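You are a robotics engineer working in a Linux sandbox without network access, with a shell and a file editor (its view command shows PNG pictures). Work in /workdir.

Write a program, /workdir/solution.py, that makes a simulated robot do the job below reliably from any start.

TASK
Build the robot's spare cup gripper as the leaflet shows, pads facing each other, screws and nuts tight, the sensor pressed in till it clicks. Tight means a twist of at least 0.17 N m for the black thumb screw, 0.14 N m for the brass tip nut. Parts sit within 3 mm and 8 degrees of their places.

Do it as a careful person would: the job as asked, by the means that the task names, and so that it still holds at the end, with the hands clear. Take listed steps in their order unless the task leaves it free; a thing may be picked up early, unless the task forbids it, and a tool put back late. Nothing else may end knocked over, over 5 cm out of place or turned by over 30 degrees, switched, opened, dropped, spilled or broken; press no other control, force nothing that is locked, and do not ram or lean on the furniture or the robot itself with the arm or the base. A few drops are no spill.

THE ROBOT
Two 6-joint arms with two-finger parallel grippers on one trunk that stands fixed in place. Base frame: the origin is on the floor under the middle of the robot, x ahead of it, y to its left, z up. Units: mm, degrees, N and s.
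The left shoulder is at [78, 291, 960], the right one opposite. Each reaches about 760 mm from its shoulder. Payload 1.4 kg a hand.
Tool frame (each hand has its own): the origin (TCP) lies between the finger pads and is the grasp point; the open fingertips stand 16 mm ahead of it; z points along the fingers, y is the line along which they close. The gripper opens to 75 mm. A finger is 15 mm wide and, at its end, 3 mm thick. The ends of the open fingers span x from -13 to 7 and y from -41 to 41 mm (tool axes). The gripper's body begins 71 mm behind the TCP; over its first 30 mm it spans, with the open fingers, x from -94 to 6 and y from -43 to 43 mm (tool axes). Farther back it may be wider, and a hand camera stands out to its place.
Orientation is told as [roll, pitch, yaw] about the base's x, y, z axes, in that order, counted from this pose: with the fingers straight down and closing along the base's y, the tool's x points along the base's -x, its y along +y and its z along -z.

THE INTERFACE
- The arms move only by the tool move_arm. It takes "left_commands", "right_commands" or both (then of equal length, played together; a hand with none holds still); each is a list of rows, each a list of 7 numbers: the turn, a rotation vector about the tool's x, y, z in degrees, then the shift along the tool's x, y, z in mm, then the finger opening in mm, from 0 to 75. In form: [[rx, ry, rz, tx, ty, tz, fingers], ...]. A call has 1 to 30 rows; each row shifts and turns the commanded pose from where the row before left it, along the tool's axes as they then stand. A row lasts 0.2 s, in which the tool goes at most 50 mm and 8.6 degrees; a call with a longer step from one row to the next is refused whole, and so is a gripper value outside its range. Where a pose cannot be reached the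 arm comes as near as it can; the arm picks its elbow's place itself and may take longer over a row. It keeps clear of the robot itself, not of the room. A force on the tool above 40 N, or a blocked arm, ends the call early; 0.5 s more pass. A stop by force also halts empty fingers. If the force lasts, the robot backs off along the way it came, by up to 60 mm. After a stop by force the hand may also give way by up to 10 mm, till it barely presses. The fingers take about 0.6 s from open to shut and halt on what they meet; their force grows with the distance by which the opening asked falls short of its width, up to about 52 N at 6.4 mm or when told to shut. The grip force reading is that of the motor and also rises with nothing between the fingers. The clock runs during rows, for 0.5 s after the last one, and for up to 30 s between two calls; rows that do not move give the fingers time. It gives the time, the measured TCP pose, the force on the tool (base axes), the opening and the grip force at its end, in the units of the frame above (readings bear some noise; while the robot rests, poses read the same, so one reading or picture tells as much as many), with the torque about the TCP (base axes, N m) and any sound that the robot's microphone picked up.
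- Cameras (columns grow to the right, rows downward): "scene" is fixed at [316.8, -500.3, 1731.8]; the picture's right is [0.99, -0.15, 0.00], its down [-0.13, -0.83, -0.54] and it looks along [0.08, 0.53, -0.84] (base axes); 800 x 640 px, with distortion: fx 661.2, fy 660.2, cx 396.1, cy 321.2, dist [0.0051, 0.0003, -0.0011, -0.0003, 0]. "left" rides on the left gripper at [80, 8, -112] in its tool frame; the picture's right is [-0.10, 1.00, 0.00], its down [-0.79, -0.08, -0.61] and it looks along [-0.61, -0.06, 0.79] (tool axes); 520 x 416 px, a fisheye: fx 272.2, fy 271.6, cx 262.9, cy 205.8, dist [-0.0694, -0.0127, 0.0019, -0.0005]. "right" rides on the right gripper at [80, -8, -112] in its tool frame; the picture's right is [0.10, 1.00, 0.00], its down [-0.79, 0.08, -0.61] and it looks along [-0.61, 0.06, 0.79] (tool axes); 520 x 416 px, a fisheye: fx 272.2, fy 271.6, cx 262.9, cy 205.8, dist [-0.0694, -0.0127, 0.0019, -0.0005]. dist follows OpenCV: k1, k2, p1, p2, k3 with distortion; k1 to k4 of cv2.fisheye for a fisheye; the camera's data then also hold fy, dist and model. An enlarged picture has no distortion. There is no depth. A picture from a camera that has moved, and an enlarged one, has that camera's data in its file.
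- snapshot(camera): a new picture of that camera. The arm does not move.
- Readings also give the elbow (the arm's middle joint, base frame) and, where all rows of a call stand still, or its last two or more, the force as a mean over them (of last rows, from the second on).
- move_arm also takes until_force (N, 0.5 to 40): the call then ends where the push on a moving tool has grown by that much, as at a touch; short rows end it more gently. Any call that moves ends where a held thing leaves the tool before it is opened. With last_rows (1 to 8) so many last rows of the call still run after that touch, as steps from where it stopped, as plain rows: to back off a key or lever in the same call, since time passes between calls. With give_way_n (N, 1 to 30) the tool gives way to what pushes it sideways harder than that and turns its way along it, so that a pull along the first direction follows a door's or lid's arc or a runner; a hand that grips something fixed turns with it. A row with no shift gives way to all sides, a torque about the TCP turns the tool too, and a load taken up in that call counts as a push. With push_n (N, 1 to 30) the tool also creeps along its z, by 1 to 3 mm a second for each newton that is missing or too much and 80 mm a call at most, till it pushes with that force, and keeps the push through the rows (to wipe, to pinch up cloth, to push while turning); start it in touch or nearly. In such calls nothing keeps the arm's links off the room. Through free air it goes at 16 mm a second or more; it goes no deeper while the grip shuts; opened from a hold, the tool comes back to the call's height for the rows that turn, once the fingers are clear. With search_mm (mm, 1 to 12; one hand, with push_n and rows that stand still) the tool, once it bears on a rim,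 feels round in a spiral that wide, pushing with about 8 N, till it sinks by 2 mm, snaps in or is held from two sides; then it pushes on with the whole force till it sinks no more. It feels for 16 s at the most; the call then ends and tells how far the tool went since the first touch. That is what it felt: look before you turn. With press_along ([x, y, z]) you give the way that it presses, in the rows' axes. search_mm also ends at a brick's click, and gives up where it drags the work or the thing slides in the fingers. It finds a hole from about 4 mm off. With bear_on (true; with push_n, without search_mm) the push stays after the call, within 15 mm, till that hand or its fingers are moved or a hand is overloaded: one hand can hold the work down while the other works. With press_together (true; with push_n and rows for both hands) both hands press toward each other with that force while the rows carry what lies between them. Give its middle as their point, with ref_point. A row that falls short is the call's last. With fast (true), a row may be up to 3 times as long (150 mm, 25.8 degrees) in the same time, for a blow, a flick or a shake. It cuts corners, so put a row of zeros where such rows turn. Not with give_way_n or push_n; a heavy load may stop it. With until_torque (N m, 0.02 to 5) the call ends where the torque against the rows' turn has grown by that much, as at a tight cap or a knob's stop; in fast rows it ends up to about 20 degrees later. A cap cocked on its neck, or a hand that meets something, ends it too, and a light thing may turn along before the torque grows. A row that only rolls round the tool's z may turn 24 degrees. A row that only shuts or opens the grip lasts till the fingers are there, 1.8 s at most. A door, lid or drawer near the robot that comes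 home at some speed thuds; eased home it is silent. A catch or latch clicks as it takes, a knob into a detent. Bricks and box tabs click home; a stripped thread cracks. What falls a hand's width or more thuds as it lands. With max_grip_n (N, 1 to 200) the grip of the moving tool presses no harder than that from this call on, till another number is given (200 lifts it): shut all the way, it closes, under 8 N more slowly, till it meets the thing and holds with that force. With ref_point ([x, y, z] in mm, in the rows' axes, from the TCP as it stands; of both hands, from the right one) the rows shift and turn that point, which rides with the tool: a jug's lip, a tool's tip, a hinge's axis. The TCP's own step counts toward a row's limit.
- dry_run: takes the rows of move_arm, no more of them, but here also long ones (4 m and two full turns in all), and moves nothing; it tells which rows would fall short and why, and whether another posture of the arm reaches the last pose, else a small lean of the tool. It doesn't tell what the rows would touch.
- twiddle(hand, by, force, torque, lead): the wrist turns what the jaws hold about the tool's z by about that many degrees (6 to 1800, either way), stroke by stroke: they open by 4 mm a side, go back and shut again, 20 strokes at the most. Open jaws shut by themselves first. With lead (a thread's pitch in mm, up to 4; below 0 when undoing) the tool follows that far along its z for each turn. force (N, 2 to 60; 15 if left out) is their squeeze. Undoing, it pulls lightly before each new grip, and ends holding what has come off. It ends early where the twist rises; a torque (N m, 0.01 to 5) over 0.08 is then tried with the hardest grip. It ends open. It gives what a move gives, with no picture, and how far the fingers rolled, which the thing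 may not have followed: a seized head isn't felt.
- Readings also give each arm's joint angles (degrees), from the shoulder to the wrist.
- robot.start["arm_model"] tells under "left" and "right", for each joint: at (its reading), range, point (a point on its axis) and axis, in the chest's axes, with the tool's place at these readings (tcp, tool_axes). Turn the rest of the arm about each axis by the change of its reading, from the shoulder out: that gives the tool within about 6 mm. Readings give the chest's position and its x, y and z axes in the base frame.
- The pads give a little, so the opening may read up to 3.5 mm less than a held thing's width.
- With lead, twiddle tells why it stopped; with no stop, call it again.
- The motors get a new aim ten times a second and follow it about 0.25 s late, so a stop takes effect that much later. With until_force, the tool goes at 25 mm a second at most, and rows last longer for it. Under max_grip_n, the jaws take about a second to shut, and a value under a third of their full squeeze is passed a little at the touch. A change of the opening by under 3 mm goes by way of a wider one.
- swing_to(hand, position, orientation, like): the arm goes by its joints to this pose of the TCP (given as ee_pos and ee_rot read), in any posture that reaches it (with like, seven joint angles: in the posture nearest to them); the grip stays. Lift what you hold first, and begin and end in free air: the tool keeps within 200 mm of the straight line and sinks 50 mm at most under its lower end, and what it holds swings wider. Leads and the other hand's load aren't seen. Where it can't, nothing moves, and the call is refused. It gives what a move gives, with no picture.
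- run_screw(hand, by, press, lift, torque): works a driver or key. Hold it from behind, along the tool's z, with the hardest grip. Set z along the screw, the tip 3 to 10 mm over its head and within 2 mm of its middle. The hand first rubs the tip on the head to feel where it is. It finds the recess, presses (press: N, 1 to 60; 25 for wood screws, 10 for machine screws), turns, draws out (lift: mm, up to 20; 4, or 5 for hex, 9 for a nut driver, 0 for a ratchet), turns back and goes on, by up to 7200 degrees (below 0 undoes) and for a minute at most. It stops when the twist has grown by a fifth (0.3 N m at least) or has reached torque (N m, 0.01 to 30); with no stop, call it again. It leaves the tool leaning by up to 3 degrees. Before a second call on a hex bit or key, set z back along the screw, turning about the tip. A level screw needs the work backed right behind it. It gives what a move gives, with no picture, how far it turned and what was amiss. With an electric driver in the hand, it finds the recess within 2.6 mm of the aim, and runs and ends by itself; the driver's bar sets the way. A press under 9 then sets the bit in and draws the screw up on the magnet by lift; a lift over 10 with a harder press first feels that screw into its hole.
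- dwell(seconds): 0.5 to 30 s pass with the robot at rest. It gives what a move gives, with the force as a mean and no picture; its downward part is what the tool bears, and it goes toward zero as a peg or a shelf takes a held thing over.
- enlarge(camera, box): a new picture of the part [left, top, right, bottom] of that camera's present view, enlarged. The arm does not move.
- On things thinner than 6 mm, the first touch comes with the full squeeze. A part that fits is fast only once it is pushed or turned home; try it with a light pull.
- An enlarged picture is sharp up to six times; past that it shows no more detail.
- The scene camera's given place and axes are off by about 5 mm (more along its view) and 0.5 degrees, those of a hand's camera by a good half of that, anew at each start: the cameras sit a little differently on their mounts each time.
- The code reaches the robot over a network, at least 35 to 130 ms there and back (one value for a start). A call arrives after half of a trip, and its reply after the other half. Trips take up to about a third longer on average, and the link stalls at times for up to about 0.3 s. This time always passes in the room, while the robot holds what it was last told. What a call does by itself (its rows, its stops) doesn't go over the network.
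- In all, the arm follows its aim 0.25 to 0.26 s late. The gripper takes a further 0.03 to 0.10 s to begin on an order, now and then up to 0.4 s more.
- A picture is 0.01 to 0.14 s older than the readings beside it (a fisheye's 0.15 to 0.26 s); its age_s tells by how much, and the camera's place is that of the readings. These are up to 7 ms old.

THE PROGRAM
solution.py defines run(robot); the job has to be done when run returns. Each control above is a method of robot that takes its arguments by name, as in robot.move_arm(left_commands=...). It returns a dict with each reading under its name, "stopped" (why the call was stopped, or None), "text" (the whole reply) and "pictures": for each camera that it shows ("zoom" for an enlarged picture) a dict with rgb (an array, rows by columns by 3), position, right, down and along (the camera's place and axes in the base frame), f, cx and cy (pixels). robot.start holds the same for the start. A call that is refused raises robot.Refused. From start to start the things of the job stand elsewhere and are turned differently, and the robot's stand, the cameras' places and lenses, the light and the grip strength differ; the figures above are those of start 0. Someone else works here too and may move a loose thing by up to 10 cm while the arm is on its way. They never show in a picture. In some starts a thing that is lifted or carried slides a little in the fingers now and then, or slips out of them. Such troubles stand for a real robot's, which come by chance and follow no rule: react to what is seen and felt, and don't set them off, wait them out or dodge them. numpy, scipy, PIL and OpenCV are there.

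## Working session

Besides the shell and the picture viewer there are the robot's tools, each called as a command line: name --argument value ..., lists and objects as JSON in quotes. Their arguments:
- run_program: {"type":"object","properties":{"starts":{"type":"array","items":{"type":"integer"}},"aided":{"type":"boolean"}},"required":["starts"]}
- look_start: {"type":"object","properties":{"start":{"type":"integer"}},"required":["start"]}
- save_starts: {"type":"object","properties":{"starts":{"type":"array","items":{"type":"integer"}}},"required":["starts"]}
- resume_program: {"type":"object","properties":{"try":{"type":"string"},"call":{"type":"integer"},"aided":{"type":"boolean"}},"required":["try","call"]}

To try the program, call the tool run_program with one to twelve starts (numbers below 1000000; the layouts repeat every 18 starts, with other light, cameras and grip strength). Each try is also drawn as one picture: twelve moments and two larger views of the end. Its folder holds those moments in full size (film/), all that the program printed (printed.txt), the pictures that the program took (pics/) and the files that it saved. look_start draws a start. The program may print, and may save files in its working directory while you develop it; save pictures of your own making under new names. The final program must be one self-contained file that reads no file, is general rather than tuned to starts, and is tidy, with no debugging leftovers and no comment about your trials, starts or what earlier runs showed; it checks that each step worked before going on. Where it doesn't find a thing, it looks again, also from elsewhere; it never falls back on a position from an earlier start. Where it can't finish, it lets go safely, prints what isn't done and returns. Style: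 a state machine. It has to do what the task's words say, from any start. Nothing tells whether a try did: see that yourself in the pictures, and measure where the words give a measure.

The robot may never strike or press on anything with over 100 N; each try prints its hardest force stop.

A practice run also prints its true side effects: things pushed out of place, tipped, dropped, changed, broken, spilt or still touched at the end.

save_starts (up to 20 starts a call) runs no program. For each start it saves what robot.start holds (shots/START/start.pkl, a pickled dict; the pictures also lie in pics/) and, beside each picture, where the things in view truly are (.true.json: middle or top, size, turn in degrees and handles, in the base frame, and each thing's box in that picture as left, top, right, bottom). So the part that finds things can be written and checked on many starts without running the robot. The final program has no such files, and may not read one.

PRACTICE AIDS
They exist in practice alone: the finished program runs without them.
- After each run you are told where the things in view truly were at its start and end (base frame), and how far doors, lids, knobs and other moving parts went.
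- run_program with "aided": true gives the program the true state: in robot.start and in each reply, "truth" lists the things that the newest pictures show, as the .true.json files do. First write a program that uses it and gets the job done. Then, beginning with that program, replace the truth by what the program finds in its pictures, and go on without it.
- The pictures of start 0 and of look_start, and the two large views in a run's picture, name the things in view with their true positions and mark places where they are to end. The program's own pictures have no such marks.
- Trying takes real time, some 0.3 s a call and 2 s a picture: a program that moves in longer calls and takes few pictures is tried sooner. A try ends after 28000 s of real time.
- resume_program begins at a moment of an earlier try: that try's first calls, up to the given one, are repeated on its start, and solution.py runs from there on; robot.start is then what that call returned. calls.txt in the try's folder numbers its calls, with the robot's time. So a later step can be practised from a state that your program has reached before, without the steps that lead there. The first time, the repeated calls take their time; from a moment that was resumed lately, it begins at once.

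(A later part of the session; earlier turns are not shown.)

View /workdir/view/m.png

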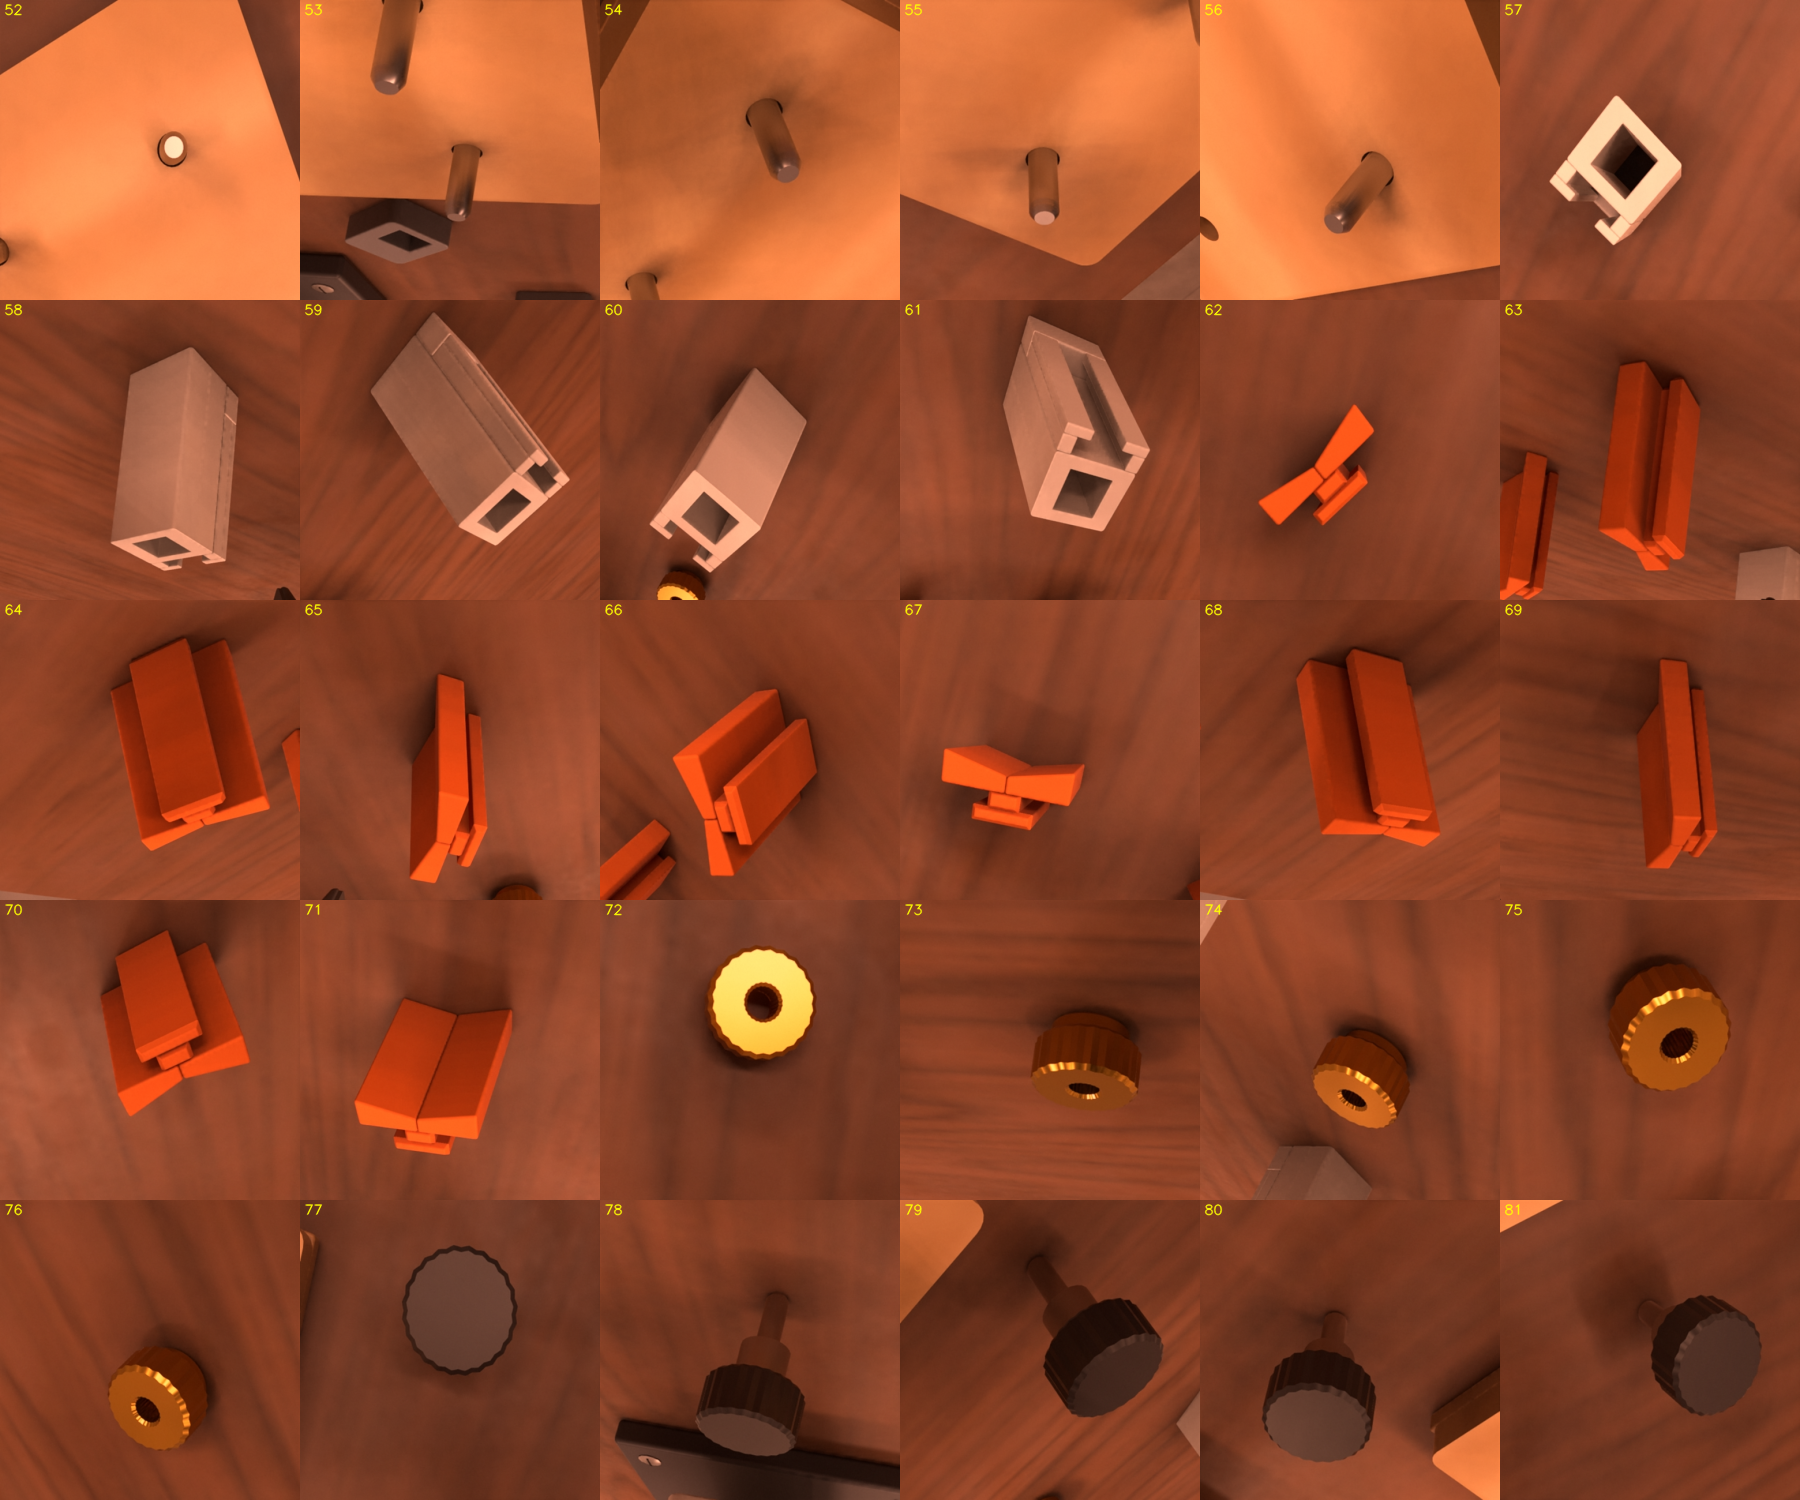

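View /workdir/view/m2.png

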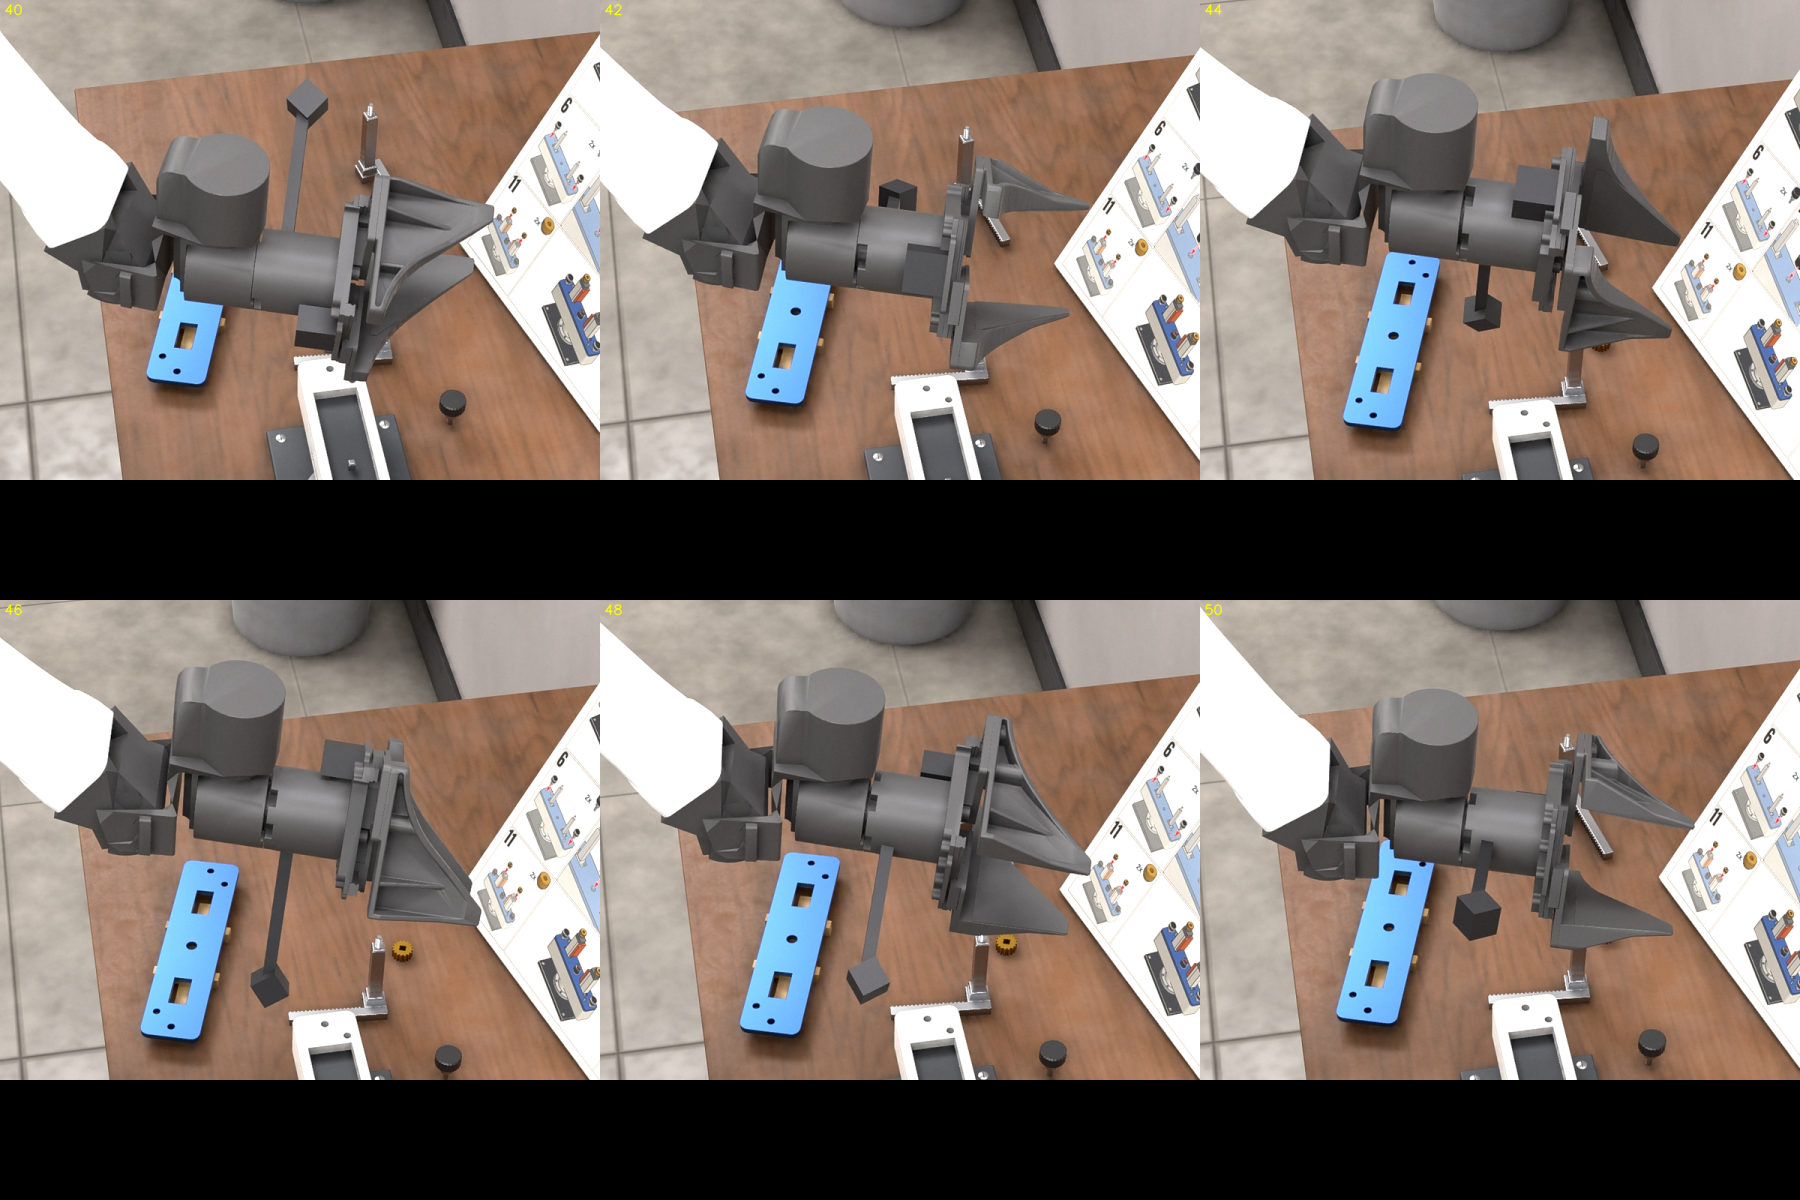

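```bash
cd /workdir && ls -la . src dev view runs | head -150
```

```text
.:
total 44
drwxr-xr-x  9 agent agent 4096 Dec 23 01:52 .
drwxr-xr-x 22 root  root  4096 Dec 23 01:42 ..
drwxr-xr-x  3 agent agent 4096 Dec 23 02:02 dev
drwxr-xr-x  2 agent agent 4096 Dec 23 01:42 pics
drwxr-xr-x 11 agent agent 4096 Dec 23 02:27 runs
drwxr-xr-x 28 agent agent 4096 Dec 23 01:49 shots
-rw-r--r--  1 agent agent  997 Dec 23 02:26 solution.py
drwxr-xr-x  3 agent agent 4096 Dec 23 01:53 src
drwxr-xr-x  3 agent agent 4096 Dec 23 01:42 start0
drwxr-xr-x  2 agent agent 4096 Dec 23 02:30 view

dev:
total 1300
drwxr-xr-x 3 agent agent   4096 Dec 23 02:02 .
drwxr-xr-x 9 agent agent   4096 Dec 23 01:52 ..
drwxr-xr-x 2 agent agent   4096 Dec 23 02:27 __pycache__
-rw-r--r-- 1 agent agent 283547 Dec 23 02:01 cal_005_start0.pkl
-rw-r--r-- 1 agent agent 283413 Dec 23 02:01 cal_005_start18.pkl
-rw-r--r-- 1 agent agent 361357 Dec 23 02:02 calobj_005_start0.pkl
-rw-r--r-- 1 agent agent 345785 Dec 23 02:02 calobj_005_start18.pkl
-rw-r--r-- 1 agent agent   2429 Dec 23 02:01 d_cal.py
-rw-r--r-- 1 agent agent   1013 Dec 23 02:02 d_cal2.py
-rw-r--r-- 1 agent agent   1895 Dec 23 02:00 d_house.py
-rw-r--r-- 1 agent agent   3003 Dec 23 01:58 dims.py
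-rw-r--r-- 1 agent agent    888 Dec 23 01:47 leaf.py
-rw-r--r-- 1 agent agent    793 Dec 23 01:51 mont.py
-rw-r--r-- 1 agent agent    785 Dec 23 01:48 truths.py
-rw-r--r-- 1 agent agent   3614 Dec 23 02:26 util.py

runs:
total 44
drwxr-xr-x 11 agent agent 4096 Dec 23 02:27 .
drwxr-xr-x  9 agent agent 4096 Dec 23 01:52 ..
drwxr-xr-x  4 agent agent 4096 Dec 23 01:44 001_start0
drwxr-xr-x  4 agent agent 4096 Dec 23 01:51 004_start0
drwxr-xr-x  4 agent agent 4096 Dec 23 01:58 005_start0
drwxr-xr-x  4 agent agent 4096 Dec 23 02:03 005_start18
drwxr-xr-x  4 agent agent 4096 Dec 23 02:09 006_start0
drwxr-xr-x  4 agent agent 4096 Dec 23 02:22 007_start0
drwxr-xr-x  4 agent agent 4096 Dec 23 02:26 008_start0
drwxr-xr-x  4 agent agent 4096 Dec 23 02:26 008_start1
drwxr-xr-x  4 agent agent 4096 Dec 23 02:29 009_start0

src:
total 44
drwxr-xr-x 3 agent agent 4096 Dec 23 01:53 .
drwxr-xr-x 9 agent agent 4096 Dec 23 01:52 ..
drwxr-xr-x 2 agent agent 4096 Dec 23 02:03 __pycache__
-rw-r--r-- 1 agent agent 2485 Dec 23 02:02 m1_geom.py
-rw-r--r-- 1 agent agent 7778 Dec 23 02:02 m2_kin.py
-rw-r--r-- 1 agent agent 5816 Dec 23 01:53 m3_shapes.py
-rw-r--r-- 1 agent agent 9522 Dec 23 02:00 m5_vision.py

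view:
total 11080
drwxr-xr-x 2 agent agent    4096 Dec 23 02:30 .
drwxr-xr-x 9 agent agent    4096 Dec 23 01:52 ..
-rw-r--r-- 1 agent agent   98228 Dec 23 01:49 lay.png
-rw-r--r-- 1 agent agent 3656493 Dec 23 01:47 leaf.png
-rw-r--r-- 1 agent agent  727657 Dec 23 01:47 leaf_a.png
-rw-r--r-- 1 agent agent  542280 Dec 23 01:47 leaf_b.png
-rw-r--r-- 1 agent agent 2547690 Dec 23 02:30 m.png
-rw-r--r-- 1 agent agent 2270115 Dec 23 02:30 m2.png
-rw-r--r-- 1 agent agent  735582 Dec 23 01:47 starts0.jpg
-rw-r--r-- 1 agent agent  746325 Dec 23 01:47 starts1.jpg
```

```bash
cd /workdir && cat src/m1_geom.py src/m2_kin.py
```

```text
import itertools

import cv2
import numpy as np
from scipy.spatial import ConvexHull
from scipy.spatial.transform import Rotation


# ----------------------------------------------------------------------------
# Poses: 4 x 4 matrices in mm; angles in degrees
# ----------------------------------------------------------------------------

UP = np.array([0.0, 0.0, 1.0])
FINGERS_DOWN = np.diag([-1.0, 1.0, -1.0])


def norm(v):
    return np.linalg.norm(v, axis=-1)


def unit(v):
    v = np.asarray(v, float)
    return v / np.maximum(norm(v), 1e-12)[..., None]


def wrap(angle, period=360.0):
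    return (angle + period / 2) % period - period / 2


def turn(vector):
    return cv2.Rodrigues(np.radians(np.asarray(vector, float)))[0]


def turn_of(matrix):
    return Rotation.from_matrix(matrix).as_rotvec(degrees=True)


def pose(position=(0, 0, 0), axes=None):
    result = np.eye(4)
    result[:3, 3] = position
    if axes is not None:
        result[:3, :3] = axes
    return result


def flat(x=0.0, y=0.0, z=0.0, yaw=0.0):
    return pose((x, y, z), turn((0, 0, yaw)))


def spin(x=0.0, y=0.0, z=0.0):
    return pose(axes=turn((x, y, z)))


def inv(frame):
    return pose(-frame[:3, :3].T @ frame[:3, 3], frame[:3, :3].T)


def apply(frame, points):
    return np.asarray(points, float) @ frame[:3, :3].T + frame[:3, 3]


def shifted(frame, by):
    return pose(frame[:3, 3] + by, frame[:3, :3])


def step(vector):
    """The pose of a shift (first three numbers) and a turn (last three)."""
    return pose(vector[:3], turn(vector[3:]))


def step_of(frame):
    return np.r_[frame[:3, 3], turn_of(frame[:3, :3])]


def gap(a, b):
    """Distance and angle between two poses."""
    between = step_of(inv(a) @ b)
    return norm(between[:3]), norm(between[3:])


def blend(a, b, share):
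    return a @ step(step_of(inv(a) @ b) * share)


def yaw_of(frame):
    return np.degrees(np.arctan2(frame[1, 0] - frame[0, 1], frame[0, 0] + frame[1, 1]))


def tilt_of(frame):
    return np.degrees(np.arccos(np.clip(frame[2, 2], -1, 1)))


def carry_step(frame):
    """The matrix that tells a step of this frame as a step of the frame it is given in."""
    axes = frame[:3, :3]
    return np.block([[axes, np.radians(np.cross(frame[:3, 3], axes.T).T)], [np.zeros((3, 3)), axes]])


def grid(*axes):
    return np.array(list(itertools.product(*axes)), float)


def span(reach, pitch):
    count = int(np.ceil(reach / pitch))
    return np.linspace(-reach, reach, 2 * count + 1)
from m1_geom import *


# ----------------------------------------------------------------------------
# Kinematics of one arm
# ----------------------------------------------------------------------------

class Chain:
    """Forward and inverse kinematics, from the arm model that the robot reports."""

    MOVING = [0, 1, 3, 4, 5, 6]
    SQUARE = np.array([0.0, 0, 90, 90, 90, 0])

    def __init__(self, model, chest):
        self.limits = np.array(model["range"])[self.MOVING]
        self.zero = np.array(model["at"])[self.MOVING]
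        self.points = np.array(model["point"])[self.MOVING] + chest
        self.axes = unit(np.array(model["axis"])[self.MOVING])
        self.tool = pose(np.add(model["tcp"], chest),
                         Rotation.from_matrix(np.transpose(model["tool_axes"])).as_matrix())
        self.tool, self.points, self.axes = self.forward(self.SQUARE)
        self.zero = self.SQUARE
        self.base = np.r_[self.points[0, :2], self.points[1, 2]]
        self.signs = np.sign([self.axes[0, 2], self.axes[4, 0], self.axes[5, 2]])
        wrist = np.r_[self.points[5, :2], self.points[4, 2]]
        forearm = self.points[3] - self.points[2]
        self.wrist_in_tool = apply(inv(self.tool), wrist)
        self.shoulder_out = self.points[1, 0] - self.points[0, 0]
        self.upper_length = norm(self.points[2] - self.points[1])
        self.fore_length = norm(forearm)
        self.fore_rise = np.arctan2(forearm[2], forearm[0])
        self.wrist_length = self.points[3, 2] - wrist[2]

    def forward(self, joints):
        """The tool's pose, and a point on and the direction of each joint's axis."""
        carried, points, axes = np.eye(4), [], []
        for point, axis, angle in zip(self.points, self.axes, joints - self.zero):
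            points.append(apply(carried, point))
            axes.append(carried[:3, :3] @ axis)
            rotation = turn(axis * angle)
            carried = carried @ pose(point - rotation @ point, rotation)
        return carried @ self.tool, np.array(points), np.array(axes)

    def inverse(self, tools):
        """Joint angles for many tool poses, and the degrees that each has to spare (below 0: out of reach)."""
        tools = np.asarray(tools).reshape(-1, 4, 4)
        wrist = tools[:, :3, :3] @ self.wrist_in_tool + tools[:, :3, 3] - self.base
        heading = np.arctan2(wrist[:, 1], wrist[:, 0])
        out = np.stack([np.cos(heading), np.sin(heading), 0 * heading], 1)
        side = np.stack([-out[:, 1], out[:, 0], 0 * heading], 1)
        along = tools[:, :3, 2]
        lean = np.arctan2((along * out).sum(1), -along[:, 2])
        swing = np.arcsin(np.clip((along * side).sum(1), -1, 1))
        cross_axis = out * np.cos(lean)[:, None] + UP * np.sin(lean)[:, None]
        roll = np.arctan2(-(cross_axis * tools[:, :3, 1]).sum(1), -(cross_axis * tools[:, :3, 0]).sum(1))
        far = norm(wrist[:, :2]) - self.shoulder_out - self.wrist_length * np.sin(lean)
        high = wrist[:, 2] + self.wrist_length * np.cos(lean)
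        upper, fore = self.upper_length, self.fore_length
        cosine = (far ** 2 + high ** 2 - upper ** 2 - fore ** 2) / (2 * upper * fore)
        bend = np.arccos(np.clip(cosine, -1, 1))
        shoulder = np.arctan2(far, high) - np.arctan2(fore * np.sin(bend), upper + fore * np.cos(bend))
        elbow = bend + self.fore_rise
        joints = np.degrees(np.stack([heading * self.signs[0], shoulder, elbow, np.pi - lean - shoulder - elbow,
                                      np.pi / 2 + swing * self.signs[1], roll * self.signs[2]], 1))
        spare = np.minimum(joints - self.limits[:, 0], self.limits[:, 1] - joints).min(1)
        stretch = (upper + fore - np.hypot(far, high)) * 0.6
        return joints, np.minimum(np.minimum(spare, stretch), (norm(wrist[:, :2]) - 110) * 0.5)


class Calibration:
    """Learns where the hand camera truly is at given joint readings, from sightings of the housing.

    Unknowns: a small misplacement before and after each joint, and each joint's offset, sag and gain.
    """

    MASSES = np.array([1.3, 1.0, 0.45, 0.4, 0.6])
    MIDDLE = np.array([0.0, 30, 80, 50, 90, 0])
    PLAY = np.array([0.17, 0.06, 0.06, 0.12, 0.15, 0.15])
    SPREAD = np.r_[[12, 12, 6, 0.8, 0.8, 1.0], np.tile([0.8, 0.8, 0.8, 0.35, 0.35, 0.35], 5),
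                   [3, 3, 3, 0.5, 0.5, 0.5], [1.5, 1.5, 1.5, 3, 3, 3], [0.01, 0.1, 0.2, 0.5, 0.5, 0.5], [0.2] * 6]

    def __init__(self, chain, mount):
        self.chain, self.mount = chain, mount
        self.errors = np.zeros(len(self.SPREAD))
        self.doubt = np.diag(self.SPREAD ** 2)
        self.sightings = []

    def loads(self, joints):
        tool, points, axes = self.chain.forward(joints)
        centres = np.vstack([(points[1:4] + points[2:5]) / 2, points[5], apply(tool, (-44, 0, -90))])
        levers = centres[None] - points[:, None]
        moments = (axes[:, None, 1] * levers[..., 0] - axes[:, None, 0] * levers[..., 1]) * self.MASSES * 9.81e-3
        return np.triu(moments, -1).sum(1)

    def camera(self, joints, with_jacobian=False):
        chain, loads, travel = self.chain, self.loads(joints), (joints - self.MIDDLE) / 60
        links, (offset, sag, gain) = self.errors[:42].reshape(7, 6), self.errors[42:].reshape(3, 6)
        angles = joints - chain.zero + offset + sag * loads + gain * travel
        end = chain.tool @ self.mount
        legs = np.diff(np.vstack([np.zeros(3), chain.points, end[:3, 3]]), axis=0)
        frames, carried = [], np.eye(4)
        for k in range(7):
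            carried = carried @ pose(legs[k] + links[k, :3], turn(links[k, 3:]))
            frames.append(carried)
            carried = carried @ pose(axes=turn(chain.axes[k] * angles[k]) if k < 6 else end[:3, :3])
        if not with_jacobian:
            return carried
        blocks = [carry_step(inv(carried) @ frame) for frame in frames]
        turns = np.stack([block[:, 3:] @ axis for block, axis in zip(blocks, chain.axes)], 1)
        return carried, np.hstack(blocks + [turns, turns * loads, turns * travel])

    def uncertainty(self, joints):
        """The covariance of a step of the predicted camera."""
        jacobian = self.camera(joints, True)[1]
        play = jacobian[:, 42:48] * self.PLAY
        return jacobian @ self.doubt @ jacobian.T + play @ play.T

    def learn(self, joints, camera, covariance):
        self.sightings = [old for old in self.sightings if np.abs(old["joints"] - joints).max() > 6]
        self.sightings.append({"joints": joints, "camera": camera, "covariance": covariance})
        young = len(self.sightings) < 25
        for _ in range(3 if young else 1):
            for sighting in self.sightings if young else self.sightings[-1:]:
                predicted, jacobian = self.camera(sighting["joints"], True)
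                play = jacobian[:, 42:48] * self.PLAY
                sighting.update(jacobian=jacobian, weight=np.linalg.inv(sighting["covariance"] + play @ play.T),
                                target=step_of(inv(predicted) @ sighting["camera"]) + jacobian @ self.errors)
            jacobians, weights, targets = (np.array([sighting[key] for sighting in self.sightings])
                                           for key in ("jacobian", "weight", "target"))
            trust = np.ones(len(targets))
            for _ in range(4):
                weighted = (weights @ jacobians * trust[:, None, None]).reshape(-1, len(self.errors))
                self.doubt = np.linalg.inv(weighted.T @ jacobians.reshape(weighted.shape) + np.diag(self.SPREAD ** -2.0))
                self.errors = self.doubt @ weighted.T @ targets.ravel()
                misses = targets - jacobians @ self.errors
                trust = 1 / (1 + np.einsum("ni,nij,nj->n", misses, weights, misses) / 25)
```

```bash
cd /workdir && cat src/m3_shapes.py src/m5_vision.py
```

```text
from m1_geom import *


# ----------------------------------------------------------------------------
# Shapes: edges to match in pictures, convex blocks that hide edges and need clearance
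# ----------------------------------------------------------------------------

def rect(x0, x1, y0, y1, radius=0.0):
    corners = [(x1, y1), (x0, y1), (x0, y0), (x1, y0)]
    if not radius:
        return np.array(corners, float)
    arcs = []
    for k, (corner, inward) in enumerate(zip(corners, [(-1, -1), (1, -1), (1, 1), (-1, 1)])):
        angles = np.radians(np.linspace(0, 90, 7) + 90 * k)
        arcs.append(corner + radius * (np.array(inward) + np.c_[np.cos(angles), np.sin(angles)]))
    return np.vstack(arcs)


def square(side, x=0.0, y=0.0):
    return rect(x - side / 2, x + side / 2, y - side / 2, y + side / 2)


def circle(radius, x=0.0, y=0.0, count=60):
    angles = np.linspace(0, 2 * np.pi, count, endpoint=False)
    return np.c_[x + radius * np.cos(angles), y + radius * np.sin(angles)]


def raised(outline, z):
    return np.c_[outline, np.full(len(outline), float(z))]


class Shape:
    def __init__(self, name):
        self.name = name
        self.paths, self.barrels, self.blocks, self.faces = [], [], [], []
        self.cache = {}

    def line(self, *points):
        self.paths.append(np.array(points, float))

    def rim(self, outline, z):
        self.line(*raised(np.vstack([outline, outline[:1]]), z))

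    def uprights(self, outline, z0, z1):
        for x, y in outline:
            self.line((x, y, z0), (x, y, z1))

    def hull(self, points):
        hull = ConvexHull(points)
        self.blocks.append((hull.points[hull.vertices], np.unique(hull.equations.round(5), axis=0)))

    def block(self, outline, z0, z1, top=None):
        self.hull(np.vstack([raised(outline, z0), raised(outline if top is None else top, z1)]))

    def box(self, outline, z0, z1):
        self.block(outline, z0, z1)
        self.rim(outline, z0)
        self.rim(outline, z1)
        self.uprights(outline, z0, z1)

    def pierced(self, outer, inner, z0, z1):
        """Four blocks round a rectangular opening."""
        low, high = inner.min(0), inner.max(0)
        for axis in (0, 1):
            for clamp, limit in ((np.minimum, low[axis]), (np.maximum, high[axis])):
                part = outer.copy()
                part[:, axis] = clamp(part[:, axis], limit)
                self.block(part, z0, z1)

    def barrel(self, radius, z0, z1, x=0.0, y=0.0):
        self.barrels.append((np.array([x, y]), radius, z0, z1))
        self.block(circle(radius, x, y, 20), z0, z1)

    def face(self, colour, outline, z):
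        """A patch of known colour, for telling things apart."""
        self.faces.append((colour, raised(outline, z)))

    def corners(self):
        return np.vstack([points for points, _ in self.blocks])

    def planes(self):
        if "planes" not in self.cache:
            sizes = [len(planes) for _, planes in self.blocks]
            self.cache["planes"] = (np.vstack([planes for _, planes in self.blocks]).astype(np.float32),
                                    np.cumsum([0] + sizes[:-1]))
        return self.cache["planes"]

    def distance(self, points):
        """A lower bound on how far each point lies outside; below 0 inside."""
        planes, firsts = self.planes()
        heights = np.asarray(points, np.float32) @ planes[:, :3].T + planes[:, 3]
        return np.maximum.reduceat(heights, firsts, axis=-1).min(-1)

    def hides(self, points, eye, grow):
        """Which of the points this shape, grown by so much, hides from the eye."""
        planes, firsts = self.planes()
        heights = points.astype(np.float32) @ planes[:, :3].T + (planes[:, 3] - np.float32(grow))
        rates = (planes[:, :3] @ eye + planes[:, 3] - grow).astype(np.float32) - heights
        rates[np.abs(rates) < 1e-6] = 1e-6
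        crossing = -heights / rates
        enter = np.maximum.reduceat(np.where(rates < 0, crossing, 0), firsts, axis=1)
        leave = np.minimum.reduceat(np.where(rates > 0, crossing, 1), firsts, axis=1)
        return (np.maximum(enter, 0) < np.minimum(leave, 1)).any(1)

    def edge_points(self, eye, spacing):
        """Points on the edges that the eye sees, their directions and the number of their edge."""
        spacing = 2 ** (round(2 * np.log2(spacing)) / 2)
        if spacing not in self.cache:
            self.cache[spacing] = [along_path(path, spacing) for path in self.paths]
        strands = list(self.cache[spacing])
        for centre, radius, z0, z1 in self.barrels:
            away = eye[:2] - centre
            opening = np.arccos(min(1.0, radius / max(norm(away), 1e-6)))
            for angle in np.arctan2(away[1], away[0]) + np.array([opening, -opening]):
                x, y = centre + radius * np.array([np.cos(angle), np.sin(angle)])
                strands.append(along_path(np.array([(x, y, z0), (x, y, z1)]), spacing))
        points = np.vstack([strand[0] for strand in strands])
        directions = np.vstack([strand[1] for strand in strands])
        numbers = np.repeat(np.arange(len(strands)), [len(strand[0]) for strand in strands])
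        across = norm(np.cross(directions, unit(points - eye)))
        seen = (np.arange(len(points)) * 0.618 % 1 < across + 0.1) & (across > 0.15)
        seen[seen] = ~self.hides(points[seen], eye, -0.06)
        return points[seen], directions[seen], numbers[seen]


def along_path(path, spacing):
    legs = np.diff(path, axis=0)
    ends = np.r_[0, np.cumsum(norm(legs))]
    count = max(int(round(ends[-1] / spacing)), 8 if len(path) > 8 else 1)
    at = (np.arange(count) + 0.5) * ends[-1] / count
    leg = np.searchsorted(ends, at) - 1
    directions = unit(legs)[leg]
    return path[leg] + directions * (at - ends[leg])[:, None], directions
from m3_shapes import *


# ----------------------------------------------------------------------------
# Pictures, and fitting shapes to their edges
# ----------------------------------------------------------------------------

class View:
    """An enlarged picture, and its camera's pose in the frame that things are told in."""

    def __init__(self, picture, camera):
        self.rgb = np.asarray(picture["rgb"])
        self.f = picture["f"]
        self.centre = np.array([picture["cx"], picture["cy"]]) - 0.5
        self.size = np.array(self.rgb.shape[1::-1])
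        self.camera = camera
        self.tone = cv2.GaussianBlur(self.rgb.astype(np.float32), (0, 0), 0.7)
        self.cache = {}

    def project(self, points):
        local = apply(inv(self.camera), points)
        return local[..., :2] / np.maximum(local[..., 2:], 1.0) * self.f + self.centre

    def rays(self, pixels):
        slopes = (np.asarray(pixels, float) - self.centre) / self.f
        return np.concatenate([slopes, np.ones_like(slopes[..., :1])], -1) @ self.camera[:3, :3].T

    def at_height(self, pixels, z):
        rays = self.rays(pixels)
        return self.camera[:3, 3] + rays * (z - self.camera[2, 3]) / np.minimum(rays[..., 2:], -1e-3)

    def inside(self, pixels, border=3):
        return ((pixels > border) & (pixels < self.size - 1 - border)).all(-1)

    def mm_per_pixel(self, point):
        return max(apply(inv(self.camera), point)[2], 30.0) / self.f


def sample(image, pixels):
    grid = np.ascontiguousarray(pixels, np.float32).reshape(len(pixels), -1, 2)
    values = cv2.remap(image, grid, None, cv2.INTER_LINEAR, borderMode=cv2.BORDER_REPLICATE)
    return values.reshape(pixels.shape[:-1] + image.shape[2:])


class Outline:
    """The edge points of a rigid group of shapes that one view shows."""

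    def __init__(self, view, group, frame, blockers=(), spacing=7.0):
        self.view = view
        eye = view.camera[:3, 3]
        placed = [(shape, frame @ place, 0.6) for shape, place in group]
        points, directions, numbers = [], [], []
        for index, (shape, place) in enumerate(group):
            world = frame @ place
            mm = view.mm_per_pixel(apply(world, shape.corners().mean(0)))
            local, along, edge = shape.edge_points(apply(inv(world), eye), spacing * mm)
            spots = apply(world, local)
            seen = view.inside(view.project(spots))
            for other, where, grow in placed[:index] + placed[index + 1:] + list(blockers):
                if seen.any():
                    back = inv(where)
                    seen[seen] = ~other.hides(apply(back, spots[seen]), apply(back, eye), grow)
            points.append(apply(place, local[seen]))
            directions.append(along[seen] @ place[:3, :3].T)
            numbers.append(edge[seen] + 1000 * index)
        self.points, self.directions, self.numbers = np.vstack(points), np.vstack(directions), np.concatenate(numbers)

    def pixels(self, frame):
        return self.view.project(apply(frame, self.points))

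    def scan(self, frame, reach):
        """Measure the edge strength along each point's normal, up to reach pixels either way."""
        self.origins = self.pixels(frame)
        tangents = unit(self.view.project(apply(frame, self.points + 0.1 * self.directions)) - self.origins)
        self.normals = tangents[:, ::-1] * [1, -1]
        self.reach = int(np.ceil(reach))
        offsets = np.arange(-self.reach - 1, self.reach + 2, dtype=np.float32)
        line = self.origins[:, None] + offsets[:, None] * self.normals[:, None]
        before, middle, after = (sample(self.view.tone, line + side * tangents[:, None]) for side in (-1.5, 0, 1.5))
        profile = (before + middle + after) / 3
        self.strength = norm(profile[:, 2:] - profile[:, :-2]) / 2 * self.view.inside(line[:, 1:-1], 1)
        along = norm(after - before)[:, 1:-1] / 3
        faint = 0.03 * (profile[:, 1:-1].mean(2) + 40)
        self.quality = self.strength ** 2 / (self.strength ** 2 + 6 * along ** 2 + faint ** 2)

    def peaks(self, count=4):
        """The offsets and qualities of the best few edges on each normal."""
        left, here, right = self.strength[:, :-2], self.strength[:, 1:-1], self.strength[:, 2:]
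        nearby = cv2.dilate(self.strength.astype(np.float32), np.ones((1, 9), np.uint8))[:, 1:-1]
        quality = self.quality[:, 1:-1] * ((here > left) & (here >= right)) * np.minimum(1, 1.5 * here / (nearby + 1e-6))
        fraction = np.clip(0.5 * (right - left) / np.maximum(2 * here - left - right, 1e-6), -0.5, 0.5)
        best = np.argsort(-quality, axis=1)[:, :count]
        return best + 1 - self.reach + np.take_along_axis(fraction, best, 1), np.take_along_axis(quality, best, 1)

    def moved(self, frame):
        return ((self.pixels(frame) - self.origins) * self.normals).sum(1)

    def jacobian(self, frame):
        """How many pixels each point moves along its normal for a step of the frame."""
        to_camera = inv(self.view.camera) @ frame
        local = apply(to_camera, self.points)
        depth = local[:, 2:]
        pull = np.c_[self.normals, -(self.normals * local[:, :2]).sum(1, keepdims=True) / depth] * self.view.f / depth
        pull = pull @ to_camera[:3, :3]
        return np.c_[pull, np.radians(np.cross(self.points, pull))]


class Fit:
    def __init__(self, frame, score=0.0, count=0, information=None):
        self.frame, self.score, self.count = frame, score, count
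        self.information = np.zeros((6, 6)) if information is None else information


def fit(views, group, frame, slack, blockers=(), reaches=(10, 4), anchor=None, spacing=7.0):
    """Refine the pose of a group of shapes. slack tells how far each of its six steps may stray from anchor."""
    anchor = frame if anchor is None else anchor
    stiffness = np.diag(1 / np.square(slack)) if np.ndim(slack) == 1 else slack
    for reach in reaches:
        outlines = [Outline(view, group, frame, blockers, spacing) for view in views]
        outlines = [outline for outline in outlines if len(outline.points) > 3]
        if sum(len(outline.points) for outline in outlines) < 10:
            return Fit(frame)
        for outline in outlines:
            outline.scan(frame, reach + 2)
        offsets, quality = (np.vstack(part) for part in zip(*(outline.peaks() for outline in outlines)))
        jacobian = np.vstack([outline.jacobian(frame) for outline in outlines])
        for width in np.geomspace(max(reach / 2, 1.0), max(reach / 8, 0.7), 7):
            misses = offsets - np.concatenate([outline.moved(frame) for outline in outlines])[:, None]
            votes = quality * np.exp(-0.5 * (misses / width) ** 2)
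            support = votes.sum(1)
            weights = support / (support + 0.3) / (2 * width) ** 2
            miss = (votes * misses).sum(1) / (support + 1e-9)
            information = jacobian.T @ (jacobian * weights[:, None])
            pull = jacobian.T @ (weights * miss) - stiffness @ step_of(inv(anchor) @ frame)
            frame = frame @ step(np.linalg.solve(information + stiffness, pull))
    score = (quality * np.exp(-0.5 * (misses / 1.2) ** 2)).max(1).mean()
    return Fit(frame, float(score), len(miss), information)


def sweep(views, group, frame, steps, blockers=(), blur=2.0, spacing=9.0):
    """How well the edges match after each of many small steps of the frame."""
    total, count = np.zeros(len(steps)), 0
    for view in views:
        outline = Outline(view, group, frame, blockers, spacing)
        if len(outline.points) < 4:
            continue
        pixels = outline.pixels(frame)
        tangents = view.project(apply(frame, outline.points + 0.1 * outline.directions)) - pixels
        bins = np.round(np.arctan2(tangents[:, 1], tangents[:, 0]) / np.pi * 8).astype(int) % 8
        flow = np.stack([(outline.pixels(frame @ step(0.1 * axis)) - pixels) * 10 for axis in np.eye(6)])
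        maps, scale = edge_maps(view, blur)
        spots = ((pixels + np.tensordot(steps, flow, 1) + 0.5) / scale + 1).astype(np.int32)
        columns = np.clip(spots[..., 0], 0, maps.shape[2] - 1)
        rows = np.clip(spots[..., 1], 0, maps.shape[1] - 1)
        total += maps[bins, rows, columns].sum(1)
        count += len(pixels)
    return total / max(count, 12)


def edge_maps(view, blur):
    """For eight directions, how clearly an edge of that direction passes within blur pixels."""
    if "edges" not in view.cache:
        dx, dy = (cv2.Sobel(np.log(view.tone + 40), cv2.CV_32F, *order, scale=0.125) for order in ((1, 0), (0, 1)))
        xx, xy, yy = (cv2.GaussianBlur(cv2.transform(a * b, np.ones((1, 3))), (0, 0), 0.8)
                      for a, b in ((dx, dx), (dx, dy), (dy, dy)))
        view.cache["edges"] = []
        for angle in np.arange(8) * np.pi / 8:
            sine, cosine = float(np.sin(angle)), float(np.cos(angle))
            across = sine * sine * xx - 2 * sine * cosine * xy + cosine * cosine * yy
            view.cache["edges"].append(across / (across + 5 * (xx + yy - across) + 0.04 ** 2))
    blur = int(round(blur))
    scale = max(1, blur // 2)
    if blur not in view.cache:
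        kernel = np.ones((blur // 2 * 2 + 1,) * 2, np.uint8)
        maps = [cv2.resize(cv2.dilate(edges, kernel), None, fx=1 / scale, fy=1 / scale, interpolation=cv2.INTER_AREA)
                for edges in view.cache["edges"]]
        view.cache[blur] = np.stack([np.pad(cv2.GaussianBlur(m, (0, 0), 0.4 * blur / scale), 1) for m in maps])
    return view.cache[blur], scale
```

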